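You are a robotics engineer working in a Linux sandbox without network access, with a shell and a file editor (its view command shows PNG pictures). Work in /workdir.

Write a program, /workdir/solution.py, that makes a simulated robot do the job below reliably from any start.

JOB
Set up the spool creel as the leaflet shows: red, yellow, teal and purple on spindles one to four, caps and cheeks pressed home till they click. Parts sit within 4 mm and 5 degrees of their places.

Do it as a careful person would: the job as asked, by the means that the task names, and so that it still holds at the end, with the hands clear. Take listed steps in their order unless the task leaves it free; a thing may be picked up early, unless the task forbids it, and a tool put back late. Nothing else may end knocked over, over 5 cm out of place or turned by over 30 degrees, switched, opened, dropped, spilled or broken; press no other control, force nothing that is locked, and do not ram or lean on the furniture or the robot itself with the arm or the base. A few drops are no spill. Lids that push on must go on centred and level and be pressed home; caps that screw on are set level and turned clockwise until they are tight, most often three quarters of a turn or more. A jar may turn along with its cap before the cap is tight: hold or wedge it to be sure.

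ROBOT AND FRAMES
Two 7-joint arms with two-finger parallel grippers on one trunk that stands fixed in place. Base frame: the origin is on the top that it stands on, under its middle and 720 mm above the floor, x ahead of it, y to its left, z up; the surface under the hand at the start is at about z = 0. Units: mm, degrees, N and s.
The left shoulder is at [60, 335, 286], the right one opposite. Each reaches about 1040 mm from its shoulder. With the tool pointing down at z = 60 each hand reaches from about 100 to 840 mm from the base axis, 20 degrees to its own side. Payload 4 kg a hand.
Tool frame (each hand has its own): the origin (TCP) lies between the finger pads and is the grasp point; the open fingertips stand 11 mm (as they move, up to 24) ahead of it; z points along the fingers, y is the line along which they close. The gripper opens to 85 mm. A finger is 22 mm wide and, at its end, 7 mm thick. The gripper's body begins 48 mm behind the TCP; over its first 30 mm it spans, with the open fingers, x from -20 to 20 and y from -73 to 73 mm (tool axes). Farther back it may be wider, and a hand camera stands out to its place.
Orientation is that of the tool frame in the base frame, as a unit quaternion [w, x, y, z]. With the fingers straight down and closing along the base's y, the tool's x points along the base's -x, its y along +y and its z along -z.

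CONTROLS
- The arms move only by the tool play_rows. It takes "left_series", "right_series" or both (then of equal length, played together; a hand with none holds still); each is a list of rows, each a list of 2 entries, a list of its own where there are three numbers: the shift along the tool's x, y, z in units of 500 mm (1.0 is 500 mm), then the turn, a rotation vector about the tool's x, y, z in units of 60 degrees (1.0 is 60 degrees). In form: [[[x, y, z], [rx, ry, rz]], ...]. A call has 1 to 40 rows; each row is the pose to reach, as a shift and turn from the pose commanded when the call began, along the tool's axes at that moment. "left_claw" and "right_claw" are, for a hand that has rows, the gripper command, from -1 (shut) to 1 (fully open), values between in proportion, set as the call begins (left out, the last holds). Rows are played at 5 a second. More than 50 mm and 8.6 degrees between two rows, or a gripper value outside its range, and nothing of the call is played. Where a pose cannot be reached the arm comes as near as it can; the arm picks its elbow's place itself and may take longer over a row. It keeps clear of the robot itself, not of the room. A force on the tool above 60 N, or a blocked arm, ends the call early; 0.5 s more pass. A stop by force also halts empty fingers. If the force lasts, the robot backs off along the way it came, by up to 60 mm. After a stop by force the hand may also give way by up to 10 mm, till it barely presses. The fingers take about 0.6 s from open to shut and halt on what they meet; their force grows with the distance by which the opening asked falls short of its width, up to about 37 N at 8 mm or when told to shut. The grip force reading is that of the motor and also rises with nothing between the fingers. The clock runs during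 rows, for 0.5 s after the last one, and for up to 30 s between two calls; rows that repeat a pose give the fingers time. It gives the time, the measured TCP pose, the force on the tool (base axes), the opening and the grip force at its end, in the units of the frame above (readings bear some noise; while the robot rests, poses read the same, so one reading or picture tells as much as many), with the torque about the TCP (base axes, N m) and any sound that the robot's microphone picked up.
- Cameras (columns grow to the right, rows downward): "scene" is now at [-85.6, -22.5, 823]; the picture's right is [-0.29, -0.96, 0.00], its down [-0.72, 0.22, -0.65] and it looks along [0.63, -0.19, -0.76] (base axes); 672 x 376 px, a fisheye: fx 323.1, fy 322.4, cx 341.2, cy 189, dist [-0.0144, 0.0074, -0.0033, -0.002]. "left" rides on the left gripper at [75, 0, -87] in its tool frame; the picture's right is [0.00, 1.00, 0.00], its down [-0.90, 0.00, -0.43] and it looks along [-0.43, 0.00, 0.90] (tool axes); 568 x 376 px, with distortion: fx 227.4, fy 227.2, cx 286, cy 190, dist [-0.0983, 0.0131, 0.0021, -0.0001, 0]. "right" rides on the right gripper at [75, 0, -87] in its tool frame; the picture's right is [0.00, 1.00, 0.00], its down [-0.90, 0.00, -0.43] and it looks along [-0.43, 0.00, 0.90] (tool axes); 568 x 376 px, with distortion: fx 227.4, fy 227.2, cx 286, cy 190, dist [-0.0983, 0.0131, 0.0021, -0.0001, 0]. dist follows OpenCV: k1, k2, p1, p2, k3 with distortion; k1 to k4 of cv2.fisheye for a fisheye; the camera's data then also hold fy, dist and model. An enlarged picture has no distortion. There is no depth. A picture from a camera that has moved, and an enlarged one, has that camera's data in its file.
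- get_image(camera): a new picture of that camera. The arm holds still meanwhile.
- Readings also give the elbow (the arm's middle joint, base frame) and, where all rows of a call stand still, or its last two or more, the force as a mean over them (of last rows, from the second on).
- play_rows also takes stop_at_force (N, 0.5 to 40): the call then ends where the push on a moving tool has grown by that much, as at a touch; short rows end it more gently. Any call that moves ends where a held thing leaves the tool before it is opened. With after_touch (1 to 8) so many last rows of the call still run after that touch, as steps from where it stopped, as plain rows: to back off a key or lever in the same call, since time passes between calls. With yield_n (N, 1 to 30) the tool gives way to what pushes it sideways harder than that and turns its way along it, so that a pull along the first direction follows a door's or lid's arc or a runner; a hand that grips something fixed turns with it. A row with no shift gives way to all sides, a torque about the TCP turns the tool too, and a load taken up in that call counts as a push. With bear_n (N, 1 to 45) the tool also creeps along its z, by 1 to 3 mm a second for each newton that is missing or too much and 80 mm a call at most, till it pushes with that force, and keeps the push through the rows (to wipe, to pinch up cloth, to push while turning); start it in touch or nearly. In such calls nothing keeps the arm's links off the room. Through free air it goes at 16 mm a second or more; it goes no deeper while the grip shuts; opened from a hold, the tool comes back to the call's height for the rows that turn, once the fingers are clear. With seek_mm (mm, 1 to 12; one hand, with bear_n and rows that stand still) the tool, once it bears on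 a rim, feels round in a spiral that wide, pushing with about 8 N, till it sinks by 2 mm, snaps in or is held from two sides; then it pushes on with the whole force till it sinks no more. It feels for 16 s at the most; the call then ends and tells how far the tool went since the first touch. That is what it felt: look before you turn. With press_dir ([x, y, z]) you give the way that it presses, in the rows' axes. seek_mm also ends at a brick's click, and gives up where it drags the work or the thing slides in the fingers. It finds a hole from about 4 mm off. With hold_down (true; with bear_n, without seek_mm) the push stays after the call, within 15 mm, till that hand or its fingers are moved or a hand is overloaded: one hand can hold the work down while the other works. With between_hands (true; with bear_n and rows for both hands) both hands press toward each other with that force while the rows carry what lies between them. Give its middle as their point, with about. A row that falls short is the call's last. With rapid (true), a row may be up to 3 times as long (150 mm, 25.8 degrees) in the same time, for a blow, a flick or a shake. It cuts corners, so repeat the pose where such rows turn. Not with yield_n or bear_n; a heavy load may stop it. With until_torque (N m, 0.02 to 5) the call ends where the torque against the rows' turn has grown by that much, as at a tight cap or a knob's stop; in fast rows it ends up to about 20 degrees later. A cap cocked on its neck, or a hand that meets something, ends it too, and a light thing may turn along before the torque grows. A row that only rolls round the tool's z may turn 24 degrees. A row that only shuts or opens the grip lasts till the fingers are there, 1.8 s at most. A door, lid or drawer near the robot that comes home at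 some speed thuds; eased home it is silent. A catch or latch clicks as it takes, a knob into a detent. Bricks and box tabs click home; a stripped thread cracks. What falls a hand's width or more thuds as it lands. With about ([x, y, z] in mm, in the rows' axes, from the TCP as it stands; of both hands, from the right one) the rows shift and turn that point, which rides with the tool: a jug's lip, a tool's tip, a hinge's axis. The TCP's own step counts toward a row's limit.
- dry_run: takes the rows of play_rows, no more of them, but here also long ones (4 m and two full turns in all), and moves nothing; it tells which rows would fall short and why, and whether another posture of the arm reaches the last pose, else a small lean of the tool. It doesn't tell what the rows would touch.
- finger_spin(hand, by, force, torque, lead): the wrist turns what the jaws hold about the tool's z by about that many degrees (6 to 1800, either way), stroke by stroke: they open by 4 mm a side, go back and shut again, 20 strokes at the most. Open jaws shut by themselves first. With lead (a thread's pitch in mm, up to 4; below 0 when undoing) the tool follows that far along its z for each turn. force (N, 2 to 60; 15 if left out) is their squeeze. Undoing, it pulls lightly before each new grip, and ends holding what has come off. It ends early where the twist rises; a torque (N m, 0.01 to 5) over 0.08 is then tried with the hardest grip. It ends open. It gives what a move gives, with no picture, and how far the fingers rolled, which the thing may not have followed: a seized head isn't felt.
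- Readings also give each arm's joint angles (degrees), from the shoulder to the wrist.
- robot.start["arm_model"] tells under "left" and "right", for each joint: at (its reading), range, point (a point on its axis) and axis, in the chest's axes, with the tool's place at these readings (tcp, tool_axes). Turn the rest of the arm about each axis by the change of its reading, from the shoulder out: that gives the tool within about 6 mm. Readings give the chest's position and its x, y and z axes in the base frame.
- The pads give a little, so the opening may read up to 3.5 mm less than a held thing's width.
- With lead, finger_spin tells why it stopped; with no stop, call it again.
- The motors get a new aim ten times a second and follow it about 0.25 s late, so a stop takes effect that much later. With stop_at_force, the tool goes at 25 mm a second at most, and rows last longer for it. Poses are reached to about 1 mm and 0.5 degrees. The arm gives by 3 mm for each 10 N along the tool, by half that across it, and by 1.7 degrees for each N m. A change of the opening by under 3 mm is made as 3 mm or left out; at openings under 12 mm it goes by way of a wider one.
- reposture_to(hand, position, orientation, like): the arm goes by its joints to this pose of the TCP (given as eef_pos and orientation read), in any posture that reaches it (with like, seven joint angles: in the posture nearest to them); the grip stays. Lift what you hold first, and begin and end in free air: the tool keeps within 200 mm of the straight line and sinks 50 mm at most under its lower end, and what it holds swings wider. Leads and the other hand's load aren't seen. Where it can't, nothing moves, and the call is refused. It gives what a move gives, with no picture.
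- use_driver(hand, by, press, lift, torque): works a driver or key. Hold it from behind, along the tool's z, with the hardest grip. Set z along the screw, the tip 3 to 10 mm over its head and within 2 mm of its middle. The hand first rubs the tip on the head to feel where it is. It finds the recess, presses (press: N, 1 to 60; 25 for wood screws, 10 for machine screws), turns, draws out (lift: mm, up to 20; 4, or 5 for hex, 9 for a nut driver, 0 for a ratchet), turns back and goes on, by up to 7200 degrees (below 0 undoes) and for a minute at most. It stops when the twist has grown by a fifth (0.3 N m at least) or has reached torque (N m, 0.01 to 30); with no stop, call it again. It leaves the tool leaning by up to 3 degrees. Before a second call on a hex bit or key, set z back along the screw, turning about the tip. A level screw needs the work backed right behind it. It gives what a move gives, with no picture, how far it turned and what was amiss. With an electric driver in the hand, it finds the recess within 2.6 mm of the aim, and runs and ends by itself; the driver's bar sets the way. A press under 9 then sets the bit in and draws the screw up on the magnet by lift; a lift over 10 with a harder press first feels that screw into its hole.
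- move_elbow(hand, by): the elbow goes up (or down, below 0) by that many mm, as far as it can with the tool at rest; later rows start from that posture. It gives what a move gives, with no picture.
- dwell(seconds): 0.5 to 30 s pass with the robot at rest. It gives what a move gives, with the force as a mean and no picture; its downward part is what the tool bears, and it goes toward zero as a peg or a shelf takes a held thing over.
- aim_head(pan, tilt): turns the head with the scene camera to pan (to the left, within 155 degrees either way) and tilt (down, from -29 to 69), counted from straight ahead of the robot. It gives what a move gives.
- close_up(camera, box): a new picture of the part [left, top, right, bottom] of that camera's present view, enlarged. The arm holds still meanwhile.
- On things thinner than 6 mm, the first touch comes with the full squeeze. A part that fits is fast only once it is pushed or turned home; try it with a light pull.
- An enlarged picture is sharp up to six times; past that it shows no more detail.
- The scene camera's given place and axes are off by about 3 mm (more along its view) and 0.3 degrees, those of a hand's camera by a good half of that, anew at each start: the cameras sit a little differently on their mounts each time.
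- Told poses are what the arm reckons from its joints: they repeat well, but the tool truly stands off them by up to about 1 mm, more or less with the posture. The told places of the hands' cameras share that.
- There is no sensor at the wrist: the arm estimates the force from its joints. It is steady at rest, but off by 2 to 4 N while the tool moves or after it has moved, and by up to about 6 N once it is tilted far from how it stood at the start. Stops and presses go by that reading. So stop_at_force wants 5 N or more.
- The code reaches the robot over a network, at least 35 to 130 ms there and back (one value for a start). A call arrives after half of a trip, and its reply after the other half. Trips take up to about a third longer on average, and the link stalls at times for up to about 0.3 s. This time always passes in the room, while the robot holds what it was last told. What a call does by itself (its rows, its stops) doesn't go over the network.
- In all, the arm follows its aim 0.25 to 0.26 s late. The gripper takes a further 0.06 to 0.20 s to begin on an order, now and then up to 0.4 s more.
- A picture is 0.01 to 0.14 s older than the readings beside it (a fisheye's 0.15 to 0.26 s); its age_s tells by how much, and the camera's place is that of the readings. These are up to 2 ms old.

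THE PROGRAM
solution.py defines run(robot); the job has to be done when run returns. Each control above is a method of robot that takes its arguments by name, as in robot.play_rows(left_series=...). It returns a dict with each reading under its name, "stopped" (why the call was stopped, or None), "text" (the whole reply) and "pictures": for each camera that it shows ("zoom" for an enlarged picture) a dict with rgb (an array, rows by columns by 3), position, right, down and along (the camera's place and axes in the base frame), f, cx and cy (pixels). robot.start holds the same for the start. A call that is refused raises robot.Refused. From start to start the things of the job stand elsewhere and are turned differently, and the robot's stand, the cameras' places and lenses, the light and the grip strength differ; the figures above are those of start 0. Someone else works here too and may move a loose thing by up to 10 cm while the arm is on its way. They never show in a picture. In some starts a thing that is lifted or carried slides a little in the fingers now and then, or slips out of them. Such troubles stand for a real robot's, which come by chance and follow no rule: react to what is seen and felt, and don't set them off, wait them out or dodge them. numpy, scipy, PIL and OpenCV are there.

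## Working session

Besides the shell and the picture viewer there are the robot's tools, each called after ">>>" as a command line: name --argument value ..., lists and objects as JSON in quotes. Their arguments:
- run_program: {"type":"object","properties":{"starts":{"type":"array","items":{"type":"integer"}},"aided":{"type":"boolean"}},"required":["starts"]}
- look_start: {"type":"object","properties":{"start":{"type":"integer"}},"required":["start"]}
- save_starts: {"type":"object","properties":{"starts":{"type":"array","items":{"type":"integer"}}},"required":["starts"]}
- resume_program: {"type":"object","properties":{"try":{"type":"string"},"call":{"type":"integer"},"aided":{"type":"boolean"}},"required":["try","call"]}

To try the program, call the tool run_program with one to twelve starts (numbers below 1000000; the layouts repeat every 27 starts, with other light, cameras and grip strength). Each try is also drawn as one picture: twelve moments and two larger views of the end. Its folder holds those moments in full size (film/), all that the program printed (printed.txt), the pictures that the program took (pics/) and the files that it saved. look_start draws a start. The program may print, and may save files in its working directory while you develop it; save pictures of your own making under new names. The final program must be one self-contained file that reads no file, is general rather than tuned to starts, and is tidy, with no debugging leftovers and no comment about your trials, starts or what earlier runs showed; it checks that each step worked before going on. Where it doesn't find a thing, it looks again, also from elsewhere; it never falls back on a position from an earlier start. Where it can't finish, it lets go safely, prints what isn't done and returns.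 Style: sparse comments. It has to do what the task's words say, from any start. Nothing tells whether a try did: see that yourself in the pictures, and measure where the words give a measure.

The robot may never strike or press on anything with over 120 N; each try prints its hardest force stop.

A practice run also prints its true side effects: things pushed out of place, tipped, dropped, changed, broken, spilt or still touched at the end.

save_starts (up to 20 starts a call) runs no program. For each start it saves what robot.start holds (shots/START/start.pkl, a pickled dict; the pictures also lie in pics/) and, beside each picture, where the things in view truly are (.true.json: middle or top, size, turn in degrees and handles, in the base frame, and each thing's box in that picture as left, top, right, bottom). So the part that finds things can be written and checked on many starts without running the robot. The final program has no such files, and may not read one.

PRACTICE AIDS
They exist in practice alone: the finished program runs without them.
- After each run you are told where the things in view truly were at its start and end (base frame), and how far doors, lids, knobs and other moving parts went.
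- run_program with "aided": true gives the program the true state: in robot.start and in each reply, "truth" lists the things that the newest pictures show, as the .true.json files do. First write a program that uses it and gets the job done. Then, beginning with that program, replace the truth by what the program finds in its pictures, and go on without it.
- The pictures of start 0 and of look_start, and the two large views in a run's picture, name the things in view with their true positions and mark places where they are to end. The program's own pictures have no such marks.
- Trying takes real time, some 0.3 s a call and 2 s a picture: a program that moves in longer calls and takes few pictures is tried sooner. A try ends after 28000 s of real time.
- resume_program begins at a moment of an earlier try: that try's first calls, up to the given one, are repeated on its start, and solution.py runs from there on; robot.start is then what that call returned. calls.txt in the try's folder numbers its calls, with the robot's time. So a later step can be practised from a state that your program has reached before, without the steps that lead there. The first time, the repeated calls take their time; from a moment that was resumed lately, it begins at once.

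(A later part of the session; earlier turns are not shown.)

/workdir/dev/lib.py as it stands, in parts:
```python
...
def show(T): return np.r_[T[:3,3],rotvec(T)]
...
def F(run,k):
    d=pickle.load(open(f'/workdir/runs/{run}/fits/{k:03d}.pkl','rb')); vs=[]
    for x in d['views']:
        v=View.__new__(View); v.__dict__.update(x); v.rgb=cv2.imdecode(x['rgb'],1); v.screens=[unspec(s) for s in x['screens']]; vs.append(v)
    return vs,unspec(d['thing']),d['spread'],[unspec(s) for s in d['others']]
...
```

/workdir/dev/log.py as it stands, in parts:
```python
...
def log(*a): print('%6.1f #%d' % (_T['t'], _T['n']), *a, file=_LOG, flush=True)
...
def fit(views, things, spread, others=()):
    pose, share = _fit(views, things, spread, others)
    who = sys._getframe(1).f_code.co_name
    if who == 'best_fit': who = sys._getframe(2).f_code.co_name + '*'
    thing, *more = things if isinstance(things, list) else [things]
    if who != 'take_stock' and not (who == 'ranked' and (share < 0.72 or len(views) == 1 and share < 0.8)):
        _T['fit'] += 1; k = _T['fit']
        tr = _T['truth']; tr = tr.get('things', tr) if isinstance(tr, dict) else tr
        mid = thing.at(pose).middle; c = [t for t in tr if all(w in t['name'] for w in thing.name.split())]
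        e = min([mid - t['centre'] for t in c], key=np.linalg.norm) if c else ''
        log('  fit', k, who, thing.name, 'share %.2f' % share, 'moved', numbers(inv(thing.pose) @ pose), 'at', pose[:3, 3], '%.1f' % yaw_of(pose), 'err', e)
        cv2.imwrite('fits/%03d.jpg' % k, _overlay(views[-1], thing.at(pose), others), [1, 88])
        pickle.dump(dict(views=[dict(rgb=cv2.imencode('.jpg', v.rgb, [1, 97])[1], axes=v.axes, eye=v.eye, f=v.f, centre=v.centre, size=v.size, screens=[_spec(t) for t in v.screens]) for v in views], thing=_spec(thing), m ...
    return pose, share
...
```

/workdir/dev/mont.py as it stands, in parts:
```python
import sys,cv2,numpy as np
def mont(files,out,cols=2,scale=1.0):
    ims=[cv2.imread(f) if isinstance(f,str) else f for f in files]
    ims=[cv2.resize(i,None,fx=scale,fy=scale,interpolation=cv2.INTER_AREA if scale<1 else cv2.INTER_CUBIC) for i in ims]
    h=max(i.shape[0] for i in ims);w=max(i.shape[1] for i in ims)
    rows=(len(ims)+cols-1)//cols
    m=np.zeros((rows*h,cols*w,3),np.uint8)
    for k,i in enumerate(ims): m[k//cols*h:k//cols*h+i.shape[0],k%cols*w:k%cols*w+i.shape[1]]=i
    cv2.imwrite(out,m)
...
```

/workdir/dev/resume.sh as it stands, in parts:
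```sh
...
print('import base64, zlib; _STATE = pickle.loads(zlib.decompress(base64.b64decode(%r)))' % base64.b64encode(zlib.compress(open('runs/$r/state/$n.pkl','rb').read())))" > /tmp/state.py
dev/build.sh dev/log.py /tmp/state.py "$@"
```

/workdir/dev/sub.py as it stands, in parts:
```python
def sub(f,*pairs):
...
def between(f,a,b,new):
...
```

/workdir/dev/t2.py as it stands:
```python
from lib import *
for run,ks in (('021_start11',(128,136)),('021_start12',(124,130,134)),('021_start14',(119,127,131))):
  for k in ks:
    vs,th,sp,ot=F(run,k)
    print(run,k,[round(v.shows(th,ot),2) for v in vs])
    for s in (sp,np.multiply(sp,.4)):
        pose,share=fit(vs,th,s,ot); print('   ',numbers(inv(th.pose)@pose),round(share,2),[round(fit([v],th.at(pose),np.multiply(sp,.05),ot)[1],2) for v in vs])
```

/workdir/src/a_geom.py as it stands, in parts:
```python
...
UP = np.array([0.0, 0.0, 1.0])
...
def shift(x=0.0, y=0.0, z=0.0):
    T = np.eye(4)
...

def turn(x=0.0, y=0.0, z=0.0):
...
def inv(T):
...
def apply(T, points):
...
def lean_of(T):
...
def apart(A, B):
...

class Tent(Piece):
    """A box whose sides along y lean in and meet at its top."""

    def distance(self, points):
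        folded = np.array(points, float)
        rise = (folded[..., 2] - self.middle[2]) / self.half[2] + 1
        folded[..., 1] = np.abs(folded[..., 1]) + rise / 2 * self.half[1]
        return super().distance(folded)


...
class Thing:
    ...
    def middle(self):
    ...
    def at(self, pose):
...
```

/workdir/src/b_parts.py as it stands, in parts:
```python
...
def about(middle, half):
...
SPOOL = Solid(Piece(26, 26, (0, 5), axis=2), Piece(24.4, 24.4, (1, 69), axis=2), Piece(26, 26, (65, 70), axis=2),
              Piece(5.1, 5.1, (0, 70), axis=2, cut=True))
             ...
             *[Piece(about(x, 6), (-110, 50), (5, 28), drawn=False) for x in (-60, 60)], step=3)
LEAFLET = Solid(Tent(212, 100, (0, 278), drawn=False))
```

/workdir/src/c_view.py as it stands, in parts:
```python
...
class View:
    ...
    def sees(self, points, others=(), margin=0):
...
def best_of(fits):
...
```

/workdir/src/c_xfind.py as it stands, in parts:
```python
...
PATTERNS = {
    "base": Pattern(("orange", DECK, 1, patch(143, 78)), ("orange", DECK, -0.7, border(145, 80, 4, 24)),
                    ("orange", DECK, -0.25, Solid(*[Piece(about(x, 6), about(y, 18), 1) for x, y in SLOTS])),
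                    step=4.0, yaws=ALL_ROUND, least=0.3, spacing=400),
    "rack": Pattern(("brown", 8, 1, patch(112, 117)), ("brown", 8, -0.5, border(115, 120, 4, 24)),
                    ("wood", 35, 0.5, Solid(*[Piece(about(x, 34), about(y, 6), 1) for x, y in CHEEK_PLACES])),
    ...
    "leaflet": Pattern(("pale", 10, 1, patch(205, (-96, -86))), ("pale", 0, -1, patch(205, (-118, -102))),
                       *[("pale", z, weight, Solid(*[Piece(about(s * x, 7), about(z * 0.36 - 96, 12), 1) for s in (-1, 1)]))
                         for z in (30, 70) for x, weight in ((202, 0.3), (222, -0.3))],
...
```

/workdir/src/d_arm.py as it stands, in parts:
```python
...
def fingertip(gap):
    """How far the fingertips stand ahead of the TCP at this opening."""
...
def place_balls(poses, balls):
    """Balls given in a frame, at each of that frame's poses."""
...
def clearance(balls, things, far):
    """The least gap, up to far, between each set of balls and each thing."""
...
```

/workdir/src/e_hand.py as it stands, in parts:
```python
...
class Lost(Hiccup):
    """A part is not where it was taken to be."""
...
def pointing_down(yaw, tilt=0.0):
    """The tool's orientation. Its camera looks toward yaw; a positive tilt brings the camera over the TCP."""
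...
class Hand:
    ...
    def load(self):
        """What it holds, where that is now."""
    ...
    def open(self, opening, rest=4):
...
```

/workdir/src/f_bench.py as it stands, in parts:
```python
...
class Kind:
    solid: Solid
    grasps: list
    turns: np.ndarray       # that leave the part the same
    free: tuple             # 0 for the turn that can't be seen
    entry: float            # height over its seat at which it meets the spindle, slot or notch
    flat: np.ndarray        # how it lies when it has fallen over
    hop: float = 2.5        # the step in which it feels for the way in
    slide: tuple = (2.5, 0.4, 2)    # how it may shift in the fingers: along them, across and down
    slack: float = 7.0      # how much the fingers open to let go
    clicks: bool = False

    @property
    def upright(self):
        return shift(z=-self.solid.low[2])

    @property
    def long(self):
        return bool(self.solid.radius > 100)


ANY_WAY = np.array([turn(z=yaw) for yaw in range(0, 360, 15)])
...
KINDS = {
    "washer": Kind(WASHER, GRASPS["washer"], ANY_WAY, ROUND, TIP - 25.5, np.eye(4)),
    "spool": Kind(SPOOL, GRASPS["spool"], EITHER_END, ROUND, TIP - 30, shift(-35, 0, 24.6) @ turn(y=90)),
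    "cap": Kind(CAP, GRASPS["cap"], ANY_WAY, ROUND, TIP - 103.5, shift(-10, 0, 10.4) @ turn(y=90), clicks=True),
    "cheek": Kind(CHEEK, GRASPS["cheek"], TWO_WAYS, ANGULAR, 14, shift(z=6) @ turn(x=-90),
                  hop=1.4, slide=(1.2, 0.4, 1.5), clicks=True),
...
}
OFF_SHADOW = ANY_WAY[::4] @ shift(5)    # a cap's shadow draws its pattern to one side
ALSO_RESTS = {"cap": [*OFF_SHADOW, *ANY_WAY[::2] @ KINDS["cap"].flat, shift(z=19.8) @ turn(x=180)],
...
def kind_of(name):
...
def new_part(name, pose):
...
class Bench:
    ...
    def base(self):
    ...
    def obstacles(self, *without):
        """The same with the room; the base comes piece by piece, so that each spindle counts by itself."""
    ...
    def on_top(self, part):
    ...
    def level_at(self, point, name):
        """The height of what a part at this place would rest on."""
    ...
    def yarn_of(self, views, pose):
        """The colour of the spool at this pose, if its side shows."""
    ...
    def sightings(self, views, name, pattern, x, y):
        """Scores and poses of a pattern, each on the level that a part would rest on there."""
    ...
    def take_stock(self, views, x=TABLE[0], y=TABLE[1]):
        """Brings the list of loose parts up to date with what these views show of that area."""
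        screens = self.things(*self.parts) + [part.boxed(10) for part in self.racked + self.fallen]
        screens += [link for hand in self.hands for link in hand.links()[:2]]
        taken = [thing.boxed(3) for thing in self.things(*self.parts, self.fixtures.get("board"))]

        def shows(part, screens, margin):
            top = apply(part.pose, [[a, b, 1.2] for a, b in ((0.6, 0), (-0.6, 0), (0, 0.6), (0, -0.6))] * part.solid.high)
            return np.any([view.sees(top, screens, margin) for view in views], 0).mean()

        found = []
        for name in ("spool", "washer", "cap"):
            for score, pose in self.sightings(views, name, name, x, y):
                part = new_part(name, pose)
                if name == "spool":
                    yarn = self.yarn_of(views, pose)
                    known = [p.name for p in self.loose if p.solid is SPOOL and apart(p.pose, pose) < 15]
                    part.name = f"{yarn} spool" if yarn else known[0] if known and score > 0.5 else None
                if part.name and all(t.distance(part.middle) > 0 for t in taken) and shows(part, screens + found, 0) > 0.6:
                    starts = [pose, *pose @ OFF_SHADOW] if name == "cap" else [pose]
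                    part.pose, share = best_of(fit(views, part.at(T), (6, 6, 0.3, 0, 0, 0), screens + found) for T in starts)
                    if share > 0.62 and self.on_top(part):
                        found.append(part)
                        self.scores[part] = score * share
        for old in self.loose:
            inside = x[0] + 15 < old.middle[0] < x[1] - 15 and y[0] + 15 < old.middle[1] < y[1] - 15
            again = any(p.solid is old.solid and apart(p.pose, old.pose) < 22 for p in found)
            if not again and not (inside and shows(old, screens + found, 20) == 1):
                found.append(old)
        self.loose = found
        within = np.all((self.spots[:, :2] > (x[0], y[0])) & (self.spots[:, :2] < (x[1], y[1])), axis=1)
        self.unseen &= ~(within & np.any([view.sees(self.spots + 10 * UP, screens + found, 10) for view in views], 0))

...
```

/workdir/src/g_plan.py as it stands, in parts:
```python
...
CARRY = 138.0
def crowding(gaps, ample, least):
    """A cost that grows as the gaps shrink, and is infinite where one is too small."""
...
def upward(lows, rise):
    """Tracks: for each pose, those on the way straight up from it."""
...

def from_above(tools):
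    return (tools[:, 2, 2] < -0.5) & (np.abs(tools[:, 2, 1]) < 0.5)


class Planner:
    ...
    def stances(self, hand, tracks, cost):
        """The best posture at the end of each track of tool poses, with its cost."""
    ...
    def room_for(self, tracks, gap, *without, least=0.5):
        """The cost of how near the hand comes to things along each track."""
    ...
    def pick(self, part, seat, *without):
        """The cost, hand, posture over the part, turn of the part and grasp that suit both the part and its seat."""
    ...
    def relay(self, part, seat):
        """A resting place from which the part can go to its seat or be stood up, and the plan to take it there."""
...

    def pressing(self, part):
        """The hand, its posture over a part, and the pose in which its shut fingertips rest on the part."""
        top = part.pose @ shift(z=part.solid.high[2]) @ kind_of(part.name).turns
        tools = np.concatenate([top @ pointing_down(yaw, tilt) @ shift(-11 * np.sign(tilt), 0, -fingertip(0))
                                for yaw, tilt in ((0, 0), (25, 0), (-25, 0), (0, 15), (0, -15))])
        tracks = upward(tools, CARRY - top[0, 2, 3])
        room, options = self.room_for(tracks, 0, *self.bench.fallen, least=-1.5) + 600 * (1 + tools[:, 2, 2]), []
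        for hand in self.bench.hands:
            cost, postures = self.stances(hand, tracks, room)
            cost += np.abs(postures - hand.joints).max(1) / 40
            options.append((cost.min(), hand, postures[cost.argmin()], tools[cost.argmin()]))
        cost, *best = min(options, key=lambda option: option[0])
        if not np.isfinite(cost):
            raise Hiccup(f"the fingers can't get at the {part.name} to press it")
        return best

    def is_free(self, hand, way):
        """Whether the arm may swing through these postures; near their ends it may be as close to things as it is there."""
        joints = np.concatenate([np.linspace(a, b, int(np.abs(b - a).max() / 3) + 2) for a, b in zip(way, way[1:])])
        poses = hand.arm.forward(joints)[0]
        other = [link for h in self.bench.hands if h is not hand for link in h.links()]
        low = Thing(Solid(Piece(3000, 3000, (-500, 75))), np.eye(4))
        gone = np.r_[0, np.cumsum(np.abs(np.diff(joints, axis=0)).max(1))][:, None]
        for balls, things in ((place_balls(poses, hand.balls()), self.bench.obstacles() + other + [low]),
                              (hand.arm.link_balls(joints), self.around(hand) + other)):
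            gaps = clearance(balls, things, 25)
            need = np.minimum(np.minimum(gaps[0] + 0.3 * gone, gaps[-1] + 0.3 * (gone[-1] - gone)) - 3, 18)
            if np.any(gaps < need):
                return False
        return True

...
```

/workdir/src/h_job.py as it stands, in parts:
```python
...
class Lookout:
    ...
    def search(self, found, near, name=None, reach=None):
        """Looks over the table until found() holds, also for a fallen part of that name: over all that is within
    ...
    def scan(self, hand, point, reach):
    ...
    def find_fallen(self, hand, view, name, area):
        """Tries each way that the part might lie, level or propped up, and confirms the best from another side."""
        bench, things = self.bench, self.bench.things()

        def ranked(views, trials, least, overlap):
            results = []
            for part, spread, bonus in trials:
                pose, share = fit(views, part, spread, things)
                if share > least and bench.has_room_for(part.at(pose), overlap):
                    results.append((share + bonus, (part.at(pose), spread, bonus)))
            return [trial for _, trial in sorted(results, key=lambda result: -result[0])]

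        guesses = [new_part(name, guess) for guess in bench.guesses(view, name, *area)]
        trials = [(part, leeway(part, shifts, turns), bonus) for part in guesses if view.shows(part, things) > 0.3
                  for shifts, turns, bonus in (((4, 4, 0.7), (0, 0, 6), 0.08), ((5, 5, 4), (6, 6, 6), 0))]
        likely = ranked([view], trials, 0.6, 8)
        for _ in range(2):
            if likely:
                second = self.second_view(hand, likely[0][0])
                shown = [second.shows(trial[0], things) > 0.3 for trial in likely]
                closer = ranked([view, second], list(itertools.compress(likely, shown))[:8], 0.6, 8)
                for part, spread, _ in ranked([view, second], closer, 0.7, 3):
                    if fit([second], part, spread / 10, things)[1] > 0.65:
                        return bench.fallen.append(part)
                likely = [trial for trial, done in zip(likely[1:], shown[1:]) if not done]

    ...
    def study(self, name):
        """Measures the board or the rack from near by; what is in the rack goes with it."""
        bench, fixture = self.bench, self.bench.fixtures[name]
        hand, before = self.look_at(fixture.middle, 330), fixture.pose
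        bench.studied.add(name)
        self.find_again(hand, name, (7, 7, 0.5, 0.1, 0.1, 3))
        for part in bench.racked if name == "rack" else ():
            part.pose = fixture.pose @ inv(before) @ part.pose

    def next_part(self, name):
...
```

View /tmp/a.png

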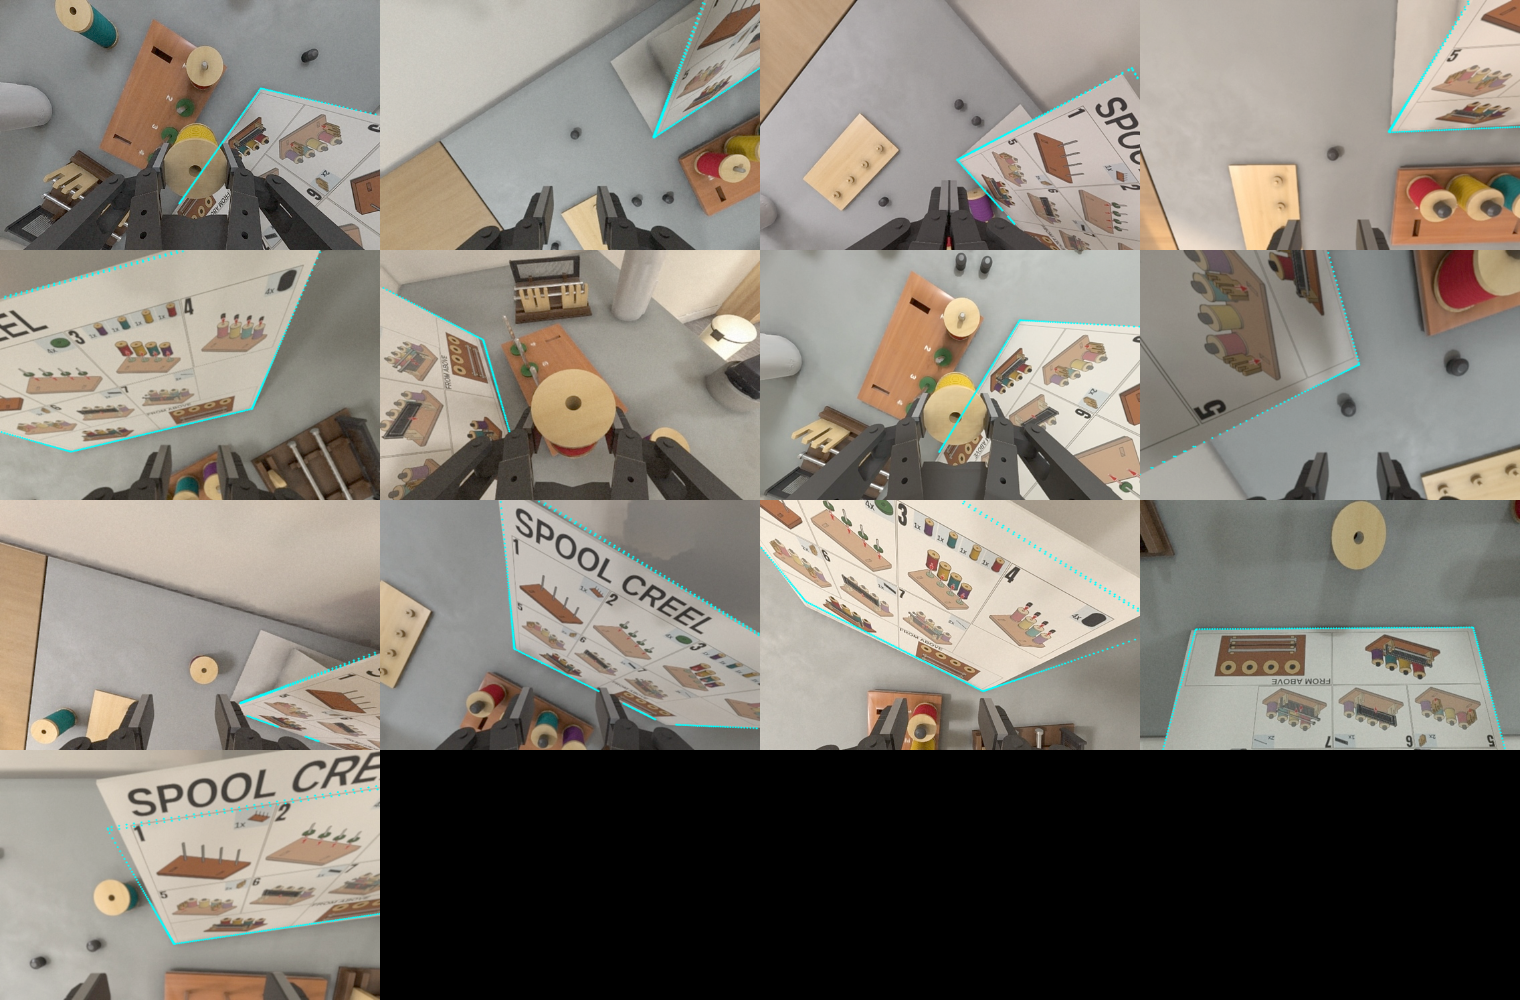

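```bash
cd /workdir && cat dev/sub.py; cat > /tmp/e.py <<'EOF'
from sub import *
sub('a_geom','''class Tent(Piece):
    """A box whose sides along y lean in and meet at its top."""

    def distance(self, points):
        folded = np.array(points, float)
        rise = (folded[..., 2] - self.middle[2]) / self.half[2] + 1
        folded[..., 1] = np.abs(folded[..., 1]) + rise / 2 * self.half[1]
        return super().distance(folded)
''','''class Easel(Piece):
    """A box whose side toward -y leans back by 30 degrees."""

    def distance(self, points):
        return np.maximum(super().distance(points), (points - self.middle + self.half) @ [0, -0.866, 0.5])
''')
sub('b_parts','Tent(212, 100, (0, 278), drawn=False)','Easel(215, (-104, 100), (0, 275), drawn=False)')
sub('c_xfind','about(z * 0.36 - 96, 12)','about(z * 0.58 - 96, 12)')
sub('f_bench','OFF_SHADOW = ANY_WAY[::4] @ shift(5)    #','OFF_SHADOW = [shift(*5 * T[:2, 0]) for T in ANY_WAY[::4]]    #')
EOF
dev/py /tmp/e.py; cat > /tmp/lf3.py <<'EOF'
from lib import *
import re
for run in sorted(glob.glob('/workdir/runs/030_*')+glob.glob('/workdir/runs/029_*')):
    r=os.path.basename(run)
    try: vs,t,sp,oth=F(r,1)
    except Exception as e: print(r,e); continue
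    old=[o for o in oth if o.name=='leaflet'][0].pose
    if len(vs)<3: print(r,'no overview'); continue
    (s,p),=PATTERNS['leaflet'].search(vs,(350,740),(-500,500))[:1]
    print(r,'%.2f'%s,show(inv(old)@p))
EOF
dev/py /tmp/lf3.py
```

```text
def sub(f,*pairs):
    s=open(f).read()
    for a,b in zip(pairs[::2],pairs[1::2]):
        assert s.count(a)==1,(f,a,s.count(a))
        s=s.replace(a,b)
    open(f,'w').write(s)
def between(f,a,b,new):
    s=open(f).read(); i=s.index(a); j=s.index(b,i) if b else len(s)
    open(f,'w').write(s[:i]+new+s[j:])
029_start54 no overview
029_start55 no overview
029_start56 no overview
029_start57 no overview
029_start58 no overview
029_start59 no overview
029_start60 no overview
029_start61 no overview
029_start62 no overview
029_start63 no overview
029_start64 no overview
029_start65 no overview
030_start66 0.84 [0. 0. 0. 0. 0. 0.]
030_start67 0.82 [ 0.  0.  0.  0.  0. -0.]
030_start68 0.93 [0. 0. 0. 0. 0. 0.]
030_start69 0.97 [0. 0. 0. 0. 0. 0.]
030_start70 0.88 [ 0.  0.  0.  0.  0. -0.]
030_start71 0.99 [0. 0. 0. 0. 0. 0.]
030_start72 0.86 [-0.  0.  0.  0.  0.  0.]
030_start73 1.05 [0. 0. 0. 0. 0. 0.]Traceback (most recent call last):
  File "/tmp/e.py", line 2, in <module>
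    sub('a_geom','''class Tent(Piece):
    ~~~^^^^^^^^^^^^^^^^^^^^^^^^^^^^^^^
        """A box whose sides along y lean in and meet at its top."""
        ^^^^^^^^^^^^^^^^^^^^^^^^^^^^^^^^^^^^^^^^^^^^^^^^^^^^^^^^^^^^
    ...<10 lines>...
            return np.maximum(super().distance(points), (points - self.middle + self.half) @ [0, -0.866, 0.5])
            ^^^^^^^^^^^^^^^^^^^^^^^^^^^^^^^^^^^^^^^^^^^^^^^^^^^^^^^^^^^^^^^^^^^^^^^^^^^^^^^^^^^^^^^^^^^^^^^^^^
    ''')
    ^^^^
  File "/workdir/dev/sub.py", line 2, in sub
    s=open(f).read()
      ~~~~^^^
FileNotFoundError: [Errno 2] No such file or directory: 'a_geom'
```

```bash
cd /workdir && sed -i -E "s/sub\('([a-z]_[a-z]+)'/sub('src\/\1.py'/" /tmp/e.py && dev/py /tmp/e.py; dev/py /tmp/lf3.py | grep -v 'no over'; cat runs/030_*/log.txt | grep '<genexpr>' | grep -v ' cap ' | sed -E 's/.*<genexpr> (.*) share ([0-9.]+).*/\2 \1/' | sort | awk '$1<0.8' | tr '\n' ';'
```

```text
030_start66 0.84 [0. 0. 0. 0. 0. 0.]
030_start67 0.85 [ 4.4  -3.56  0.    0.    0.   -0.  ]
030_start68 0.93 [-3.96 -0.56  0.    0.    0.    0.  ]
030_start69 1.01 [4. 0. 0. 0. 0. 0.]
030_start70 0.89 [ 0.  0.  0.  0.  0. -0.]
030_start71 1.03 [0. 0. 0. 0. 0. 0.]
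030_start72 0.90 [-0.  0.  0.  0.  0.  0.]
030_start73 1.05 [0. 0. 0. 0. 0. 0.]
0.20 red spool;0.24 teal spool;0.54 bar;0.55 bar;0.56 bar;0.56 bar;0.57 bar;0.57 bar;0.58 bar;0.58 bar;0.58 washer;0.58 washer;0.59 bar;0.60 washer;0.61 bar;0.61 bar;0.63 bar;0.64 bar;0.64 washer;0.65 bar;0.65 bar;0.65 washer;0.66 bar;0.66 bar;0.66 washer;0.67 bar;0.67 bar;0.67 yellow spool;0.68 bar;0.68 bar;0.69 bar;0.69 washer;0.70 bar;0.70 bar;0.70 bar;0.70 red spool;0.70 red spool;0.71 bar;0.71 bar;0.71 washer;0.71 washer;0.71 washer;0.71 washer;0.72 bar;0.72 washer;0.72 washer;0.73 purple spool;0.73 red spool;0.73 teal spool;0.73 washer;0.73 washer;0.73 yellow spool;0.73 yellow spool;0.74 bar;0.74 bar;0.74 bar;0.74 teal spool;0.74 washer;0.75 bar;0.75 bar;0.75 bar;0.75 cheek;0.75 purple spool;0.75 red spool;0.75 red spool;0.75 washer;0.75 yellow spool;0.76 cheek;0.76 purple spool;0.76 purple spool;0.76 washer;0.76 washer;0.76 washer;0.77 teal spool;0.77 washer;0.77 yellow spool;0.77 yellow spool;0.78 purple spool;0.78 purple spool;0.78 teal spool;0.78 teal spool;0.78 washer;0.78 washer;0.78 washer;0.78 washer;0.78 washer;0.78 yellow spool;0.78 yellow spool;0.79 cheek;0.79 purple spool;0.79 red spool;0.79 red spool;0.79 teal spool;0.79 teal spool;0.79 teal spool;0.79 washer;0.79 washer;0.79 washer;0.79 washer;0.79 washer;0.79 washer;0.79 washer;0.79 yellow spool;
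```

```bash
cd /workdir && cat > /tmp/e.py <<'EOF'
from sub import *
between('src/f_bench.py','        found = []\n        for name in ("spool", "washer", "cap"):','        for old in self.loose:','''        def in_sight(part):
            clear = self.on_top(part) and all(t.distance(part.middle) > 0 for t in taken)
            return clear and shows(part, screens + found, 0) > 0.6

        found = []
        for name, least in (("spool", 0.62), ("washer", 0.62), ("cap", 0.7)):
            for score, pose in self.sightings(views, name, name, x, y):
                part = new_part(name, pose)
                if name == "spool":
                    yarn = self.yarn_of(views, pose)
                    known = [p.name for p in self.loose if p.solid is SPOOL and apart(p.pose, pose) < 15]
                    part.name = f"{yarn} spool" if yarn else known[0] if known and score > 0.5 else None
                if part.name and in_sight(part):
                    starts = [part.at(pose @ T) for T in [np.eye(4), *OFF_SHADOW * (name == "cap")]]
                    fits = [fit(views, start, (6, 6, 0.3, 0, 0, 0), screens + found) for start in starts]
                    part.pose, share = best_of((T, share * in_sight(part.at(T))) for T, share in fits)
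                    if share > least:
                        found.append(part)
                        self.scores[part] = score * share
''')
sub('src/h_job.py','''        """Measures the board or the rack from near by; what is in the rack goes with it."""''','''        """Measures the board or the rack from near by, with what is on it."""''',
'''        for part in bench.racked if name == "rack" else ():
            part.pose = fixture.pose @ inv(before) @ part.pose
''','''        if name == "board":
            view, area = self.scan(hand, fixture.middle, 130)
            bench.take_stock([view], *area)
        else:
            for part in bench.racked:
                part.pose = fixture.pose @ inv(before) @ part.pose
''')
sub('dev/log.py',"if who == 'best_fit':","if who in ('best_fit', '<listcomp>'):")
EOF
dev/py /tmp/e.py; python --version; cat > /tmp/caps3.py <<'EOF'
from lib import *
rows=pickle.load(open('/tmp/caps.pkl','rb'))
false={39,40,57,58,79,86,102,103,132,133,134,144,148,155,156,159}
for i,r in enumerate(rows):
    if r[3]>.62:
        vs,t,sp,oth=F(r[0],r[2]); t=t.at(shift(*r[4]))
        top = apply(t.pose, [[a, b, 1.2] for a, b in ((0.6, 0), (-0.6, 0), (0, 0.6), (0, -0.6))] * t.solid.high)
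        sh=np.any([view.sees(top, oth, 0) for view in vs], 0).mean()
        ok=sh>.6 and r[3]>.7
        if ok==(i in false): print(i,'F' if i in false else ' ',r[0],r[4],'share',r[3],'top %.2f'%sh, 'shows %.2f'%max(v.shows(t,oth) for v in vs))
EOF
dev/py /tmp/caps3.py
```

```text
Python 3.13.15
7   030_start66 [476.84 547.77  -0.02] share 0.79 top 0.50 shows 0.73
118   030_start71 [360.77 314.97   0.02] share 0.65 top 1.00 shows 1.00
166   030_start72 [373.26 552.36  -0.02] share 0.9 top 0.25 shows 0.40
```

```bash
cd /workdir && for r in runs/02[5-9]_* runs/030_*; do grep -B1 -E 'fit [0-9]+ find_fallen' $r/log.txt | grep -E 'fit [0-9]+ find_fallen' | sed -E "s/.*fit ([0-9]+) find_fallen (.*) share ([0-9.]+) moved .* at (\[[^]]*\]) .* err(.*)/\2 \3 $(basename $r) \1 \4 \5/" ; done | sed 's/^[a-z]* spool/spool/' | sort | sed -E 's/ +/ /g' | awk '$2<0.86' | cut -c1-110
```

```text
bar 0.55 026_start35 91 [ 261.54 -515.89 10.96] [ 0.54 -0.89 -10.04]
bar 0.66 026_start35 92 [ 260.34 -516.46 20.59] [-0.66 -1.46 -0.41]
bar 0.73 026_start32 133 [ 34.28 -159.65 7.92] [ 0.28 -16.65 -0.08]
bar 0.73 026_start36 128 [ 244. -523.07 20.99] [-1. -0.07 -0.01]
bar 0.84 026_start36 74 [ 351.26 -305.91 31.35] [2.26 6.09 1.35]
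cap 0.11 030_start70 386 [ 247.83 -512.32 5.43] 
cap 0.58 030_start70 512 [ 212.13 -455.59 -0.89] 
cap 0.63 030_start70 564 [ 207.94 -495.84 15.54] 
cap 0.65 029_start61 100 [498.44 73.65 11.83] 
cap 0.70 030_start70 358 [ 241.12 -484.76 21.98] 
cap 0.77 027_start29 162 [ 435.59 -250.36 10.07] [ 0.94 -0.7 0.07]
cap 0.78 027_start29 133 [437.98 414.06 -0.28] [ 0.98 -0.94 -0.38]
cap 0.78 027_start37 160 [ 276.64 -106.88 24.2 ] [ 0.64 -0.88 -0.9 ]
cap 0.78 029_start65 104 [305.31 252.68 -0.66] 
cap 0.80 028_start29 189 [480.7 228.61 9.84] [ 1.08 -0.5 -0.16]
cap 0.81 027_start30 223 [350.76 302.35 3.28] [-0.24 0.35 3.18]
cap 0.81 029_start57 148 [418.1 322.02 -0. ] 
cap 0.83 027_start28 171 [430.67 115.23 9.89] [ 0.95 0.1 -0.11]
cap 0.83 027_start29 182 [ 435.6 -249.62 10.17] [0.94 0.05 0.17]
cap 0.83 027_start29 251 [ 435.62 -249.85 9.69] [ 0.94 -0.16 -0.31]
cap 0.83 028_start38 175 [569.95 239.85 -0.84] [ 0.95 0.85 -0.94]
cap 0.83 030_start73 286 [587.04 511.11 -0.35] 
cap 0.84 028_start30 183 [464.5 489.06 -0.21] [-0.5 1.06 -0.31]
cap 0.85 027_start29 359 [ 435.44 -250.33 10.34] [ 0.9 -0.76 0.34]
cap 0.85 029_start60 99 [453.95 310.36 -1.7 ] 
cap 0.85 029_start63 128 [410.29 250.13 6.3 ] 
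cap 0.85 029_start65 137 [ 76.12 154.8 -1.06] 
cheek 0.48 025_start27 274 [ 334.68 -378.44 15.14] 
cheek 0.50 026_start31 25 [ 240.19 -178.28 16.83] 
cheek 0.58 025_start27 313 [ 335.22 -379.6 6.95] 
cheek 0.60 026_start31 50 [ 239.45 -179.49 15.48] 
cheek 0.64 026_start31 57 [ 238.49 -178.37 12.93] 
cheek 0.67 025_start27 264 [ 335.04 -379.34 15.03] 
cheek 0.76 029_start61 168 [237.88 159.45 14.32] 
cheek 0.79 025_start27 280 [ 334.8 -379.02 16.22] 
cheek 0.81 025_start27 256 [ 334.8 -378.09 17.02] 
cheek 0.82 025_start27 307 [ 334.94 -378.19 17.62] 
cheek 0.82 025_start27 316 [ 335.29 -377.87 18.54] 
cheek 0.82 029_start63 169 [160.06 -11.13 13.3 ] 
cheek 0.83 025_start27 259 [ 334.65 -378.36 16.88] 
cheek 0.83 026_start36 22 [ 208.1 -176.07 4.98] [-1.29 -0.48 -1.02]
cheek 0.84 026_start34 35 [ 292.67 -291.13 20.16] 
cheek 0.84 026_start36 47 [ 315.77 -411.9 20.36] [ 26.77 -330.9 -3.99]
cheek 0.85 026_start31 88 [ 106.94 -145.22 5.34] 
cheek 0.85 026_start35 31 [ 199.17 -418.86 19.79] 
spool 0.71 028_start39 110 [170.63 293.75 25.83] [-0.95 -0.24 1.83]
spool 0.82 025_start30 105 [443.9 167.59 24.2 ] [-0.96 0.58 0.2 ]
spool 0.85 028_start41 180 [555.17 290.12 25.64] [ 1.83 0.34 -0.36]
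spool 0.85 029_start58 48 [125.92 175.99 23.88] 
spool 0.85 030_start72 360 [492.91 497.03 23.91] 
washer 0.85 027_start37 66 [415.25 200.26 18.18] [ 0.7 -0.8 -1.63]
```

```bash
cd /workdir && cat > /tmp/e.py <<'EOF'
from sub import *
sub('src/f_bench.py','''        for name, least in (("spool", 0.62), ("washer", 0.62), ("cap", 0.7)):''','''        for name in ("spool", "washer", "cap"):''',
'if share > least:','if share > KINDS[name].least:',
'''    clicks: bool = False
''','''    least: float = 0.63     # the share of its outline that has to show before it counts as found
    clicks: bool = False
''',
'''shift(-10, 0, 10.4) @ turn(y=90), clicks=True),''','''shift(-10, 0, 10.4) @ turn(y=90),
                least=0.72, clicks=True),''')
sub('src/h_job.py','things)[1] > 0.65:','things)[1] > kind_of(name).least:')
EOF
dev/py /tmp/e.py; cat dev/mc.py; cat /tmp/t2.py; nproc
```

```text
from lib import *
sys.path.insert(0,'/tmp')
from t2 import plan
from multiprocessing import Pool
RUNS=[r for r in sorted(os.listdir('/workdir/runs')) if r[:3] in ('021','022','028')]
def one(a):
    kindname,seed=a; rng=np.random.default_rng(seed)
    for _ in range(200):
        run=RUNS[rng.integers(len(RUNS))]; ns=[int(os.path.basename(f)[:-4]) for f in glob.glob(f'/workdir/runs/{run}/state/*')]
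        job=load_job(run,ns[rng.integers(len(ns))]); b=job.bench
        if 'base' not in b.fixtures or not b.remaining(): continue
        name,seat=b.remaining()[0]
        if name.split()[-1]!=kindname or not b.named(name): continue
        old=b.named(name)[0]; b.forget(old); seat=b.base.pose@seat; kind=kind_of(name)
        for _ in range(100):
            t=rng.uniform(); p=(old.middle*(1-t)+seat[:3,3]*t+rng.normal(size=3)*45)*[1,1,0]
            p[2]=b.level_at(p,name)
            if p[2] not in (0,24): continue
            R=turn(z=rng.uniform(0,360)); part=new_part(name,shift(*p)@R@kind.flat)
            others=b.things()+b.room[1:]
            def gap(pose): return clearance(place_balls(pose[None],part.solid.balls)+[0,0,1.5,0],others,30).min()
            if gap(part.pose)<0.3: continue
            how='free'
            if kindname in('spool','cap','bar') and p[2]==0:
                for d in range(int(rng.uniform(0,120))):
                    q=shift(*R[:3,1])@part.pose
                    if gap(q)<0.3: how='touch'; break
                    part.pose=q
            if p[2]: 
                if (b.base.distance(part.corners()*[1,1,0]+[0,0,5])>0).mean()>0.3: continue
                how='deck'
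            b.fallen.append(part)
            return kindname,seed,run,how,(inv(b.base.pose)@np.r_[part.middle,1])[:3].round(),part.middle.round(),plan(job,part,seat)
if __name__=='__main__':
    with Pool(os.cpu_count()) as pool:
        for k in sys.argv[2:]:
            res=[r for r in pool.map(one,[(k,s) for s in range(int(sys.argv[1]))]) if r]
            import collections
            print(k,collections.Counter((r[3],r[-1].split()[0]) for r in res))
            for r in res:
                if 'NONE' in r[-1]: print('   ',*r[1:])
from lib import *
def plan(job,part,seat):
    pl=job.planner; b=job.bench; t=time.time(); out=[]
    for n in range(3):
        c,*p=pl.pick(part,seat)
        if np.isfinite(c): return 'ok%d '%n+' '.join(out)+' then %.0f w%s (%.1fs)'%(c,p[3].width,time.time()-t)
        try: rest,p=pl.relay(part,seat)
        except Lost: return 'NONE%d '%n+' '.join(out)+' (%.1fs)'%(time.time()-t)
        out.append('w%s>%s'%(p[3].width,'up' if rest[2,2]>.5 else 'flat')); part.pose=rest
    return 'NONE9 '+' '.join(out)
2
```

```bash
cd /workdir && cp /tmp/t2.py dev/t2.py && sed -i "s/('021','022','028')/('029','030')/" dev/mc.py && time dev/py dev/mc.py 160 cap 2>&1 | tail -30
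```

```text
cap Counter({('free', 'ok0'): 68, ('free', 'ok1'): 35, ('deck', 'ok1'): 20, ('touch', 'ok1'): 14, ('deck', 'NONE0'): 7, ('deck', 'ok0'): 7, ('touch', 'NONE0'): 5, ('touch', 'ok0'): 3, ('free', 'NONE0'): 1})
    2 030_start70 deck [-77.  14.  34.] [ 337. -102.   34.] NONE0  (20.7s)
    18 030_start71 deck [75. 15. 34.] [222. -52.  34.] NONE0  (18.2s)
    31 029_start64 free [-206.   15.   10.] [340.  35.  10.] NONE0  (10.8s)
    34 029_start54 deck [ 5. 67. 34.] [ 384. -185.   34.] NONE0  (19.4s)
    40 029_start54 deck [68. 67. 34.] [ 386. -249.   34.] NONE0  (19.4s)
    43 029_start63 touch [-222.  175.   10.] [484.  68.  10.] NONE0  (11.7s)
    61 030_start69 deck [-3. 74. 34.] [364. -50.  34.] NONE0  (18.7s)
    67 029_start62 deck [65. 21. 34.] [ 341. -243.   34.] NONE0  (20.7s)
    69 030_start67 touch [75. 91. 10.] [333. -14.  10.] NONE0  (17.0s)
    112 030_start73 touch [-54. 119.  10.] [173.  79.  10.] NONE0  (13.9s)
    138 030_start68 touch [ 21. -95.  10.] [259. 104.  10.] NONE0  (11.4s)
    143 029_start56 deck [-70.  64.  34.] [241. -12.  34.] NONE0  (20.5s)
    146 030_start66 touch [-82. 145.  10.] [472. 232.  10.] NONE0  (14.5s)
real	4m57.216s
user	8m25.921s
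sys	0m6.290s
```

```bash
cd /workdir && cat runs/0[12][0-9]_*/log.txt runs/030_*/log.txt 2>/dev/null | grep -E '!!.*slipped' | sed -E 's/.*the ([a-z]+ )?([a-z]+) slipped.*/\2/' | sort | uniq -c; for r in runs/029_* runs/030_*; do echo $r $(grep -E '!!.*slipped' $r/log.txt | sed -E 's/^ *([0-9.]+) .*!! ([a-z_]+) .*the ([a-z]+ )?([a-z]+) slipped.*/\4@\1(\2)/'); done; cat runs/0[12][0-9]_*/log.txt runs/030_*/log.txt | grep -E 'FETCH' | awk '{print $(NF-1)}' | sort | uniq -c
```

```text
     11 cap
      1 reed
     17 spool
      3 washer
runs/029_start54
runs/029_start55 spool@330.3(fetch) cap@605.0(aim)
runs/029_start56 spool@379.5(fetch)
runs/029_start57
runs/029_start58 spool@300.5(aim) spool@428.0(fetch) spool@518.4(aim)
runs/029_start59
runs/029_start60
runs/029_start61
runs/029_start62
runs/029_start63 spool@308.6(fetch) cap@536.4(fetch) cap@635.5(aim)
runs/029_start64
runs/029_start65 cap@504.6(aim)
runs/030_start66 washer@131.6(aim)
runs/030_start67
runs/030_start68
runs/030_start69
runs/030_start70
runs/030_start71
runs/030_start72 spool@663.8(aim)
runs/030_start73
     92 FETCH
    104 bar
    294 cap
    117 cheek
      6 purple
      7 red
     47 reed
    292 spool
      6 teal
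    265 washer
      7 yellow
```

```bash
cd /workdir && cp -r src /tmp/src_before_drag && cat > /tmp/e.py <<'EOF'
from sub import *
between('src/g_plan.py','    def pressing(self, part):','    def is_free(','''    def touching(self, part, tracks, cost):
        """The hand, its posture and the number of the track that suit shut fingertips best."""
        cost, options = cost + self.room_for(tracks, 0, *self.bench.fallen, least=-1.5), []
        for hand in self.bench.hands:
            total, postures = self.stances(hand, tracks, cost)
            total += np.abs(postures - hand.joints).max(1) / 40
            options.append((total.min(), hand, postures[total.argmin()], total.argmin()))
        total, *best = min(options, key=lambda option: option[0])
        if not np.isfinite(total):
            raise Lost(part, "is where the fingers can't get at it")
        return best

    def pressing(self, part):
        """The hand, its posture over a part, and the pose in which its shut fingertips rest on the part."""
        top = part.pose @ shift(z=part.solid.high[2]) @ kind_of(part.name).turns
        tools = np.concatenate([top @ on_tiptoe(yaw, tilt) for yaw, tilt in ((0, 0), (25, 0), (-25, 0), (0, 15), (0, -15))])
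        hand, posture, k = self.touching(part, upward(tools, CARRY - top[0, 2, 3]), 600 * (1 + tools[:, 2, 2]))
        return hand, posture, tools[k]

    def dragging(self, part):
        """The same for a part that is hemmed in, and the shift that draws it into the clear."""
        above = part.middle + np.outer(np.arange(60), UP)
        top = above[part.distance(above) < 5][-1] - 5 * UP
        ways, things = np.array([shift(*35 * T[:2, 0]) for T in ANY_WAY]), self.bench.obstacles(part)
        scrape = [clearance(place_balls(shift(z=2) @ (np.eye(4) + t * (ways - np.eye(4))) @ part.pose, part.solid.balls), things, 3)
                  for t in (0.25, 0.6, 1)]
        cost = crowding(np.min(scrape, 0), 3, -2) + crowding(clearance(place_balls(ways, np.r_[top, 0][None]), things, 70), 70, 0)
        best = np.argsort(cost)[:5]
        tools = np.concatenate([shift(*top) @ ANY_WAY @ on_tiptoe(0, tilt) for tilt in (0, 25, -25, 45, -45, 60)])
        tracks = np.concatenate([np.concatenate([upward(way @ tools, CARRY - top[2]), upward(tools, CARRY - top[2])], 1) for way in ways[best]])
        hand, posture, k = self.touching(part, tracks, 10 * np.repeat(cost[best], len(tools)))
        return hand, posture, tools[k % len(tools)], ways[best[k // len(tools)]]

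''')
sub('src/g_plan.py','''def from_above(tools):''','''def on_tiptoe(yaw, tilt):
    """The tool's pose over a point that its shut fingertips rest on."""
    return pointing_down(yaw, tilt) @ shift(-11 * np.sign(tilt), 0, -fingertip(0))


def from_above(tools):''')
EOF
dev/py /tmp/e.py; cat > dev/t2.py <<'EOF'
from lib import *
def plan(job,part,seat):
    pl=job.planner; b=job.bench; t=time.time(); out=[]
    for n in range(4):
        c,*p=pl.pick(part,seat)
        if np.isfinite(c): return ('okD' if any('drag' in o for o in out) else 'ok%d'%n)+' '+' '.join(out)+' then %.0f w%s (%.1fs)'%(c,p[3].width,time.time()-t)
        try: rest,p=pl.relay(part,seat)
        except Lost:
            try: h,q,tool,way=pl.dragging(part)
            except Lost: return 'NONE%d '%n+' '.join(out)+' (%.1fs)'%(time.time()-t)
            part.pose=way@part.pose; z=b.level_at(part.middle,part.name); part.pose[2,3]=z+kind_of(part.name).flat[2,3]
            out.append('drag%s tilt%d'%((b.base.pose[:2,:2].T@way[:2,3]).round(),180-lean_of(tool))); continue
        out.append('w%s>%s'%(p[3].width,'up' if rest[2,2]>.5 else 'flat')); part.pose=rest
    return 'NONE9 '+' '.join(out)
EOF
rm /tmp/t2.py; sed -i "s/if 'NONE' in r\[-1\]/if 'NONE' in r[-1] or 'drag' in r[-1]/; s/for s in range(int(sys.argv\[1\]))\]/for s in (range(int(sys.argv[1])) if ',' not in sys.argv[1] else map(int,sys.argv[1].split(',')))]/" dev/mc.py; time dev/py dev/mc.py 2,18,31,34,40,43,61,67,69,112,138,143,146 cap 2>&1 | tail -30
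```

```text
cap Counter({('deck', 'okD'): 7, ('touch', 'okD'): 5, ('free', 'okD'): 1})
    2 030_start70 deck [-77.  14.  34.] [ 337. -102.   34.] okD drag[  3. -35.] tilt24 w21>flat then 30 w21 (25.7s)
    18 030_start71 deck [75. 15. 34.] [222. -52.  34.] okD drag[ -2. -35.] tilt25 then 28 w21 (20.3s)
    31 029_start64 free [-206.   15.   10.] [340.  35.  10.] okD drag[10. 34.] tilt0 then 38 w21 (13.4s)
    34 029_start54 deck [ 5. 67. 34.] [ 384. -185.   34.] okD drag[ 1. 35.] tilt24 w19.8>flat then 24 w21 (26.5s)
    40 029_start54 deck [68. 67. 34.] [ 386. -249.   34.] okD drag[ 1. 35.] tilt24 w21>flat then 24 w21 (25.5s)
    43 029_start63 touch [-222.  175.   10.] [484.  68.  10.] okD drag[-35.   5.] tilt24 then 24 w21 (12.4s)
    61 030_start69 deck [-3. 74. 34.] [364. -50.  34.] okD drag[-0. 35.] tilt24 w21>flat then 27 w21 (24.1s)
    67 029_start62 deck [65. 21. 34.] [ 341. -243.   34.] okD drag[  5. -35.] tilt25 w21>flat then 25 w21 (26.8s)
    69 030_start67 touch [75. 91. 10.] [333. -14.  10.] okD drag[-4. 35.] tilt24 w21>flat then 28 w21 (21.1s)
    112 030_start73 touch [-54. 119.  10.] [173.  79.  10.] okD drag[-30.  17.] tilt0 w19.8>flat then 30 w21 (17.8s)
    138 030_start68 touch [ 21. -95.  10.] [259. 104.  10.] okD drag[ -3. -35.] tilt25 then 24 w21 (12.9s)
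    143 029_start56 deck [-70.  64.  34.] [241. -12.  34.] okD drag[ 0. 35.] tilt24 then 61 w21 (23.2s)
    146 030_start66 touch [-82. 145.  10.] [472. 232.  10.] okD drag[-31. -16.] tilt0 w21>flat then 33 w21 (19.2s)
real	2m17.032s
user	4m18.540s
sys	0m6.307s
```

```bash
cd /workdir && for r in 030_start66 030_start73; do grep -E 'fit [0-9]+ (fetch|examine|check_load)\*? reed' runs/$r/log.txt | cut -c1-60; done; cat > /tmp/v.py <<'EOF'
from lib import *
import re
ims=[]
for r in ('030_start66','030_start73'):
    for l in open(f'/workdir/runs/{r}/log.txt'):
        m=re.search(r'fit (\d+) (fetch|examine)\*? reed',l)
        if m:
            vs,t,sp,oth=F(r,int(m[1])); ims.append(cv2.resize((255*(vs[-1].rgb[...,::-1]/255.)**.6).astype('u1'),(568,376)))
ims=ims[:9]
while len(ims)%3: ims.append(ims[0]*0)
cv2.imwrite('/tmp/a.png',np.vstack([np.hstack(ims[i:i+3]) for i in range(0,len(ims),3)]))
EOF
dev/py /tmp/v.py
```

```text
 904.3 #448   fit 335 fetch* reed share 0.90 moved [-0.71  0
 909.0 #450   fit 336 fetch* reed share 0.89 moved [ 0.08 -0
 921.4 #457   fit 337 check_load* reed share 0.98 moved [-1.
 921.4 #457   fit 338 check_load reed share 0.98 moved [-1.2
 921.4 #457   fit 339 check_load reed share 0.91 moved [-1.1
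 921.4 #457   fit 340 check_load reed share 0.91 moved [-1.4
 921.4 #457   fit 341 check_load reed share 0.87 moved [-1.4
 921.4 #457   fit 342 check_load reed share 0.86 moved [-1.5
 921.4 #457   fit 343 check_load reed share 0.84 moved [-1.8
 921.4 #457   fit 344 check_load reed share 0.83 moved [-1.7
 936.6 #465   fit 346 examine* reed share 1.00 moved [-0.31 
 945.6 #468   fit 347 examine* reed share 0.96 moved [-0.02 
 851.6 #430   fit 329 fetch* reed share 1.00 moved [-1.24  1
 856.2 #432   fit 330 fetch* reed share 0.98 moved [ 0.06  0
 881.3 #441   fit 331 check_load* reed share 0.95 moved [-0.
 881.3 #441   fit 332 check_load reed share 0.93 moved [-0.5
 881.3 #441   fit 333 check_load reed share 0.93 moved [-0.6
 881.3 #441   fit 334 check_load reed share 0.94 moved [-0.7
 881.3 #441   fit 335 check_load reed share 0.88 moved [-0.3
 881.3 #441   fit 336 check_load reed share 0.89 moved [-0.4
 881.3 #441   fit 337 check_load reed share 0.89 moved [-0.6
 895.4 #448   fit 339 examine* reed share 1.00 moved [ 0.11 
 904.5 #451   fit 340 examine* reed share 0.93 moved [-0.37 
```

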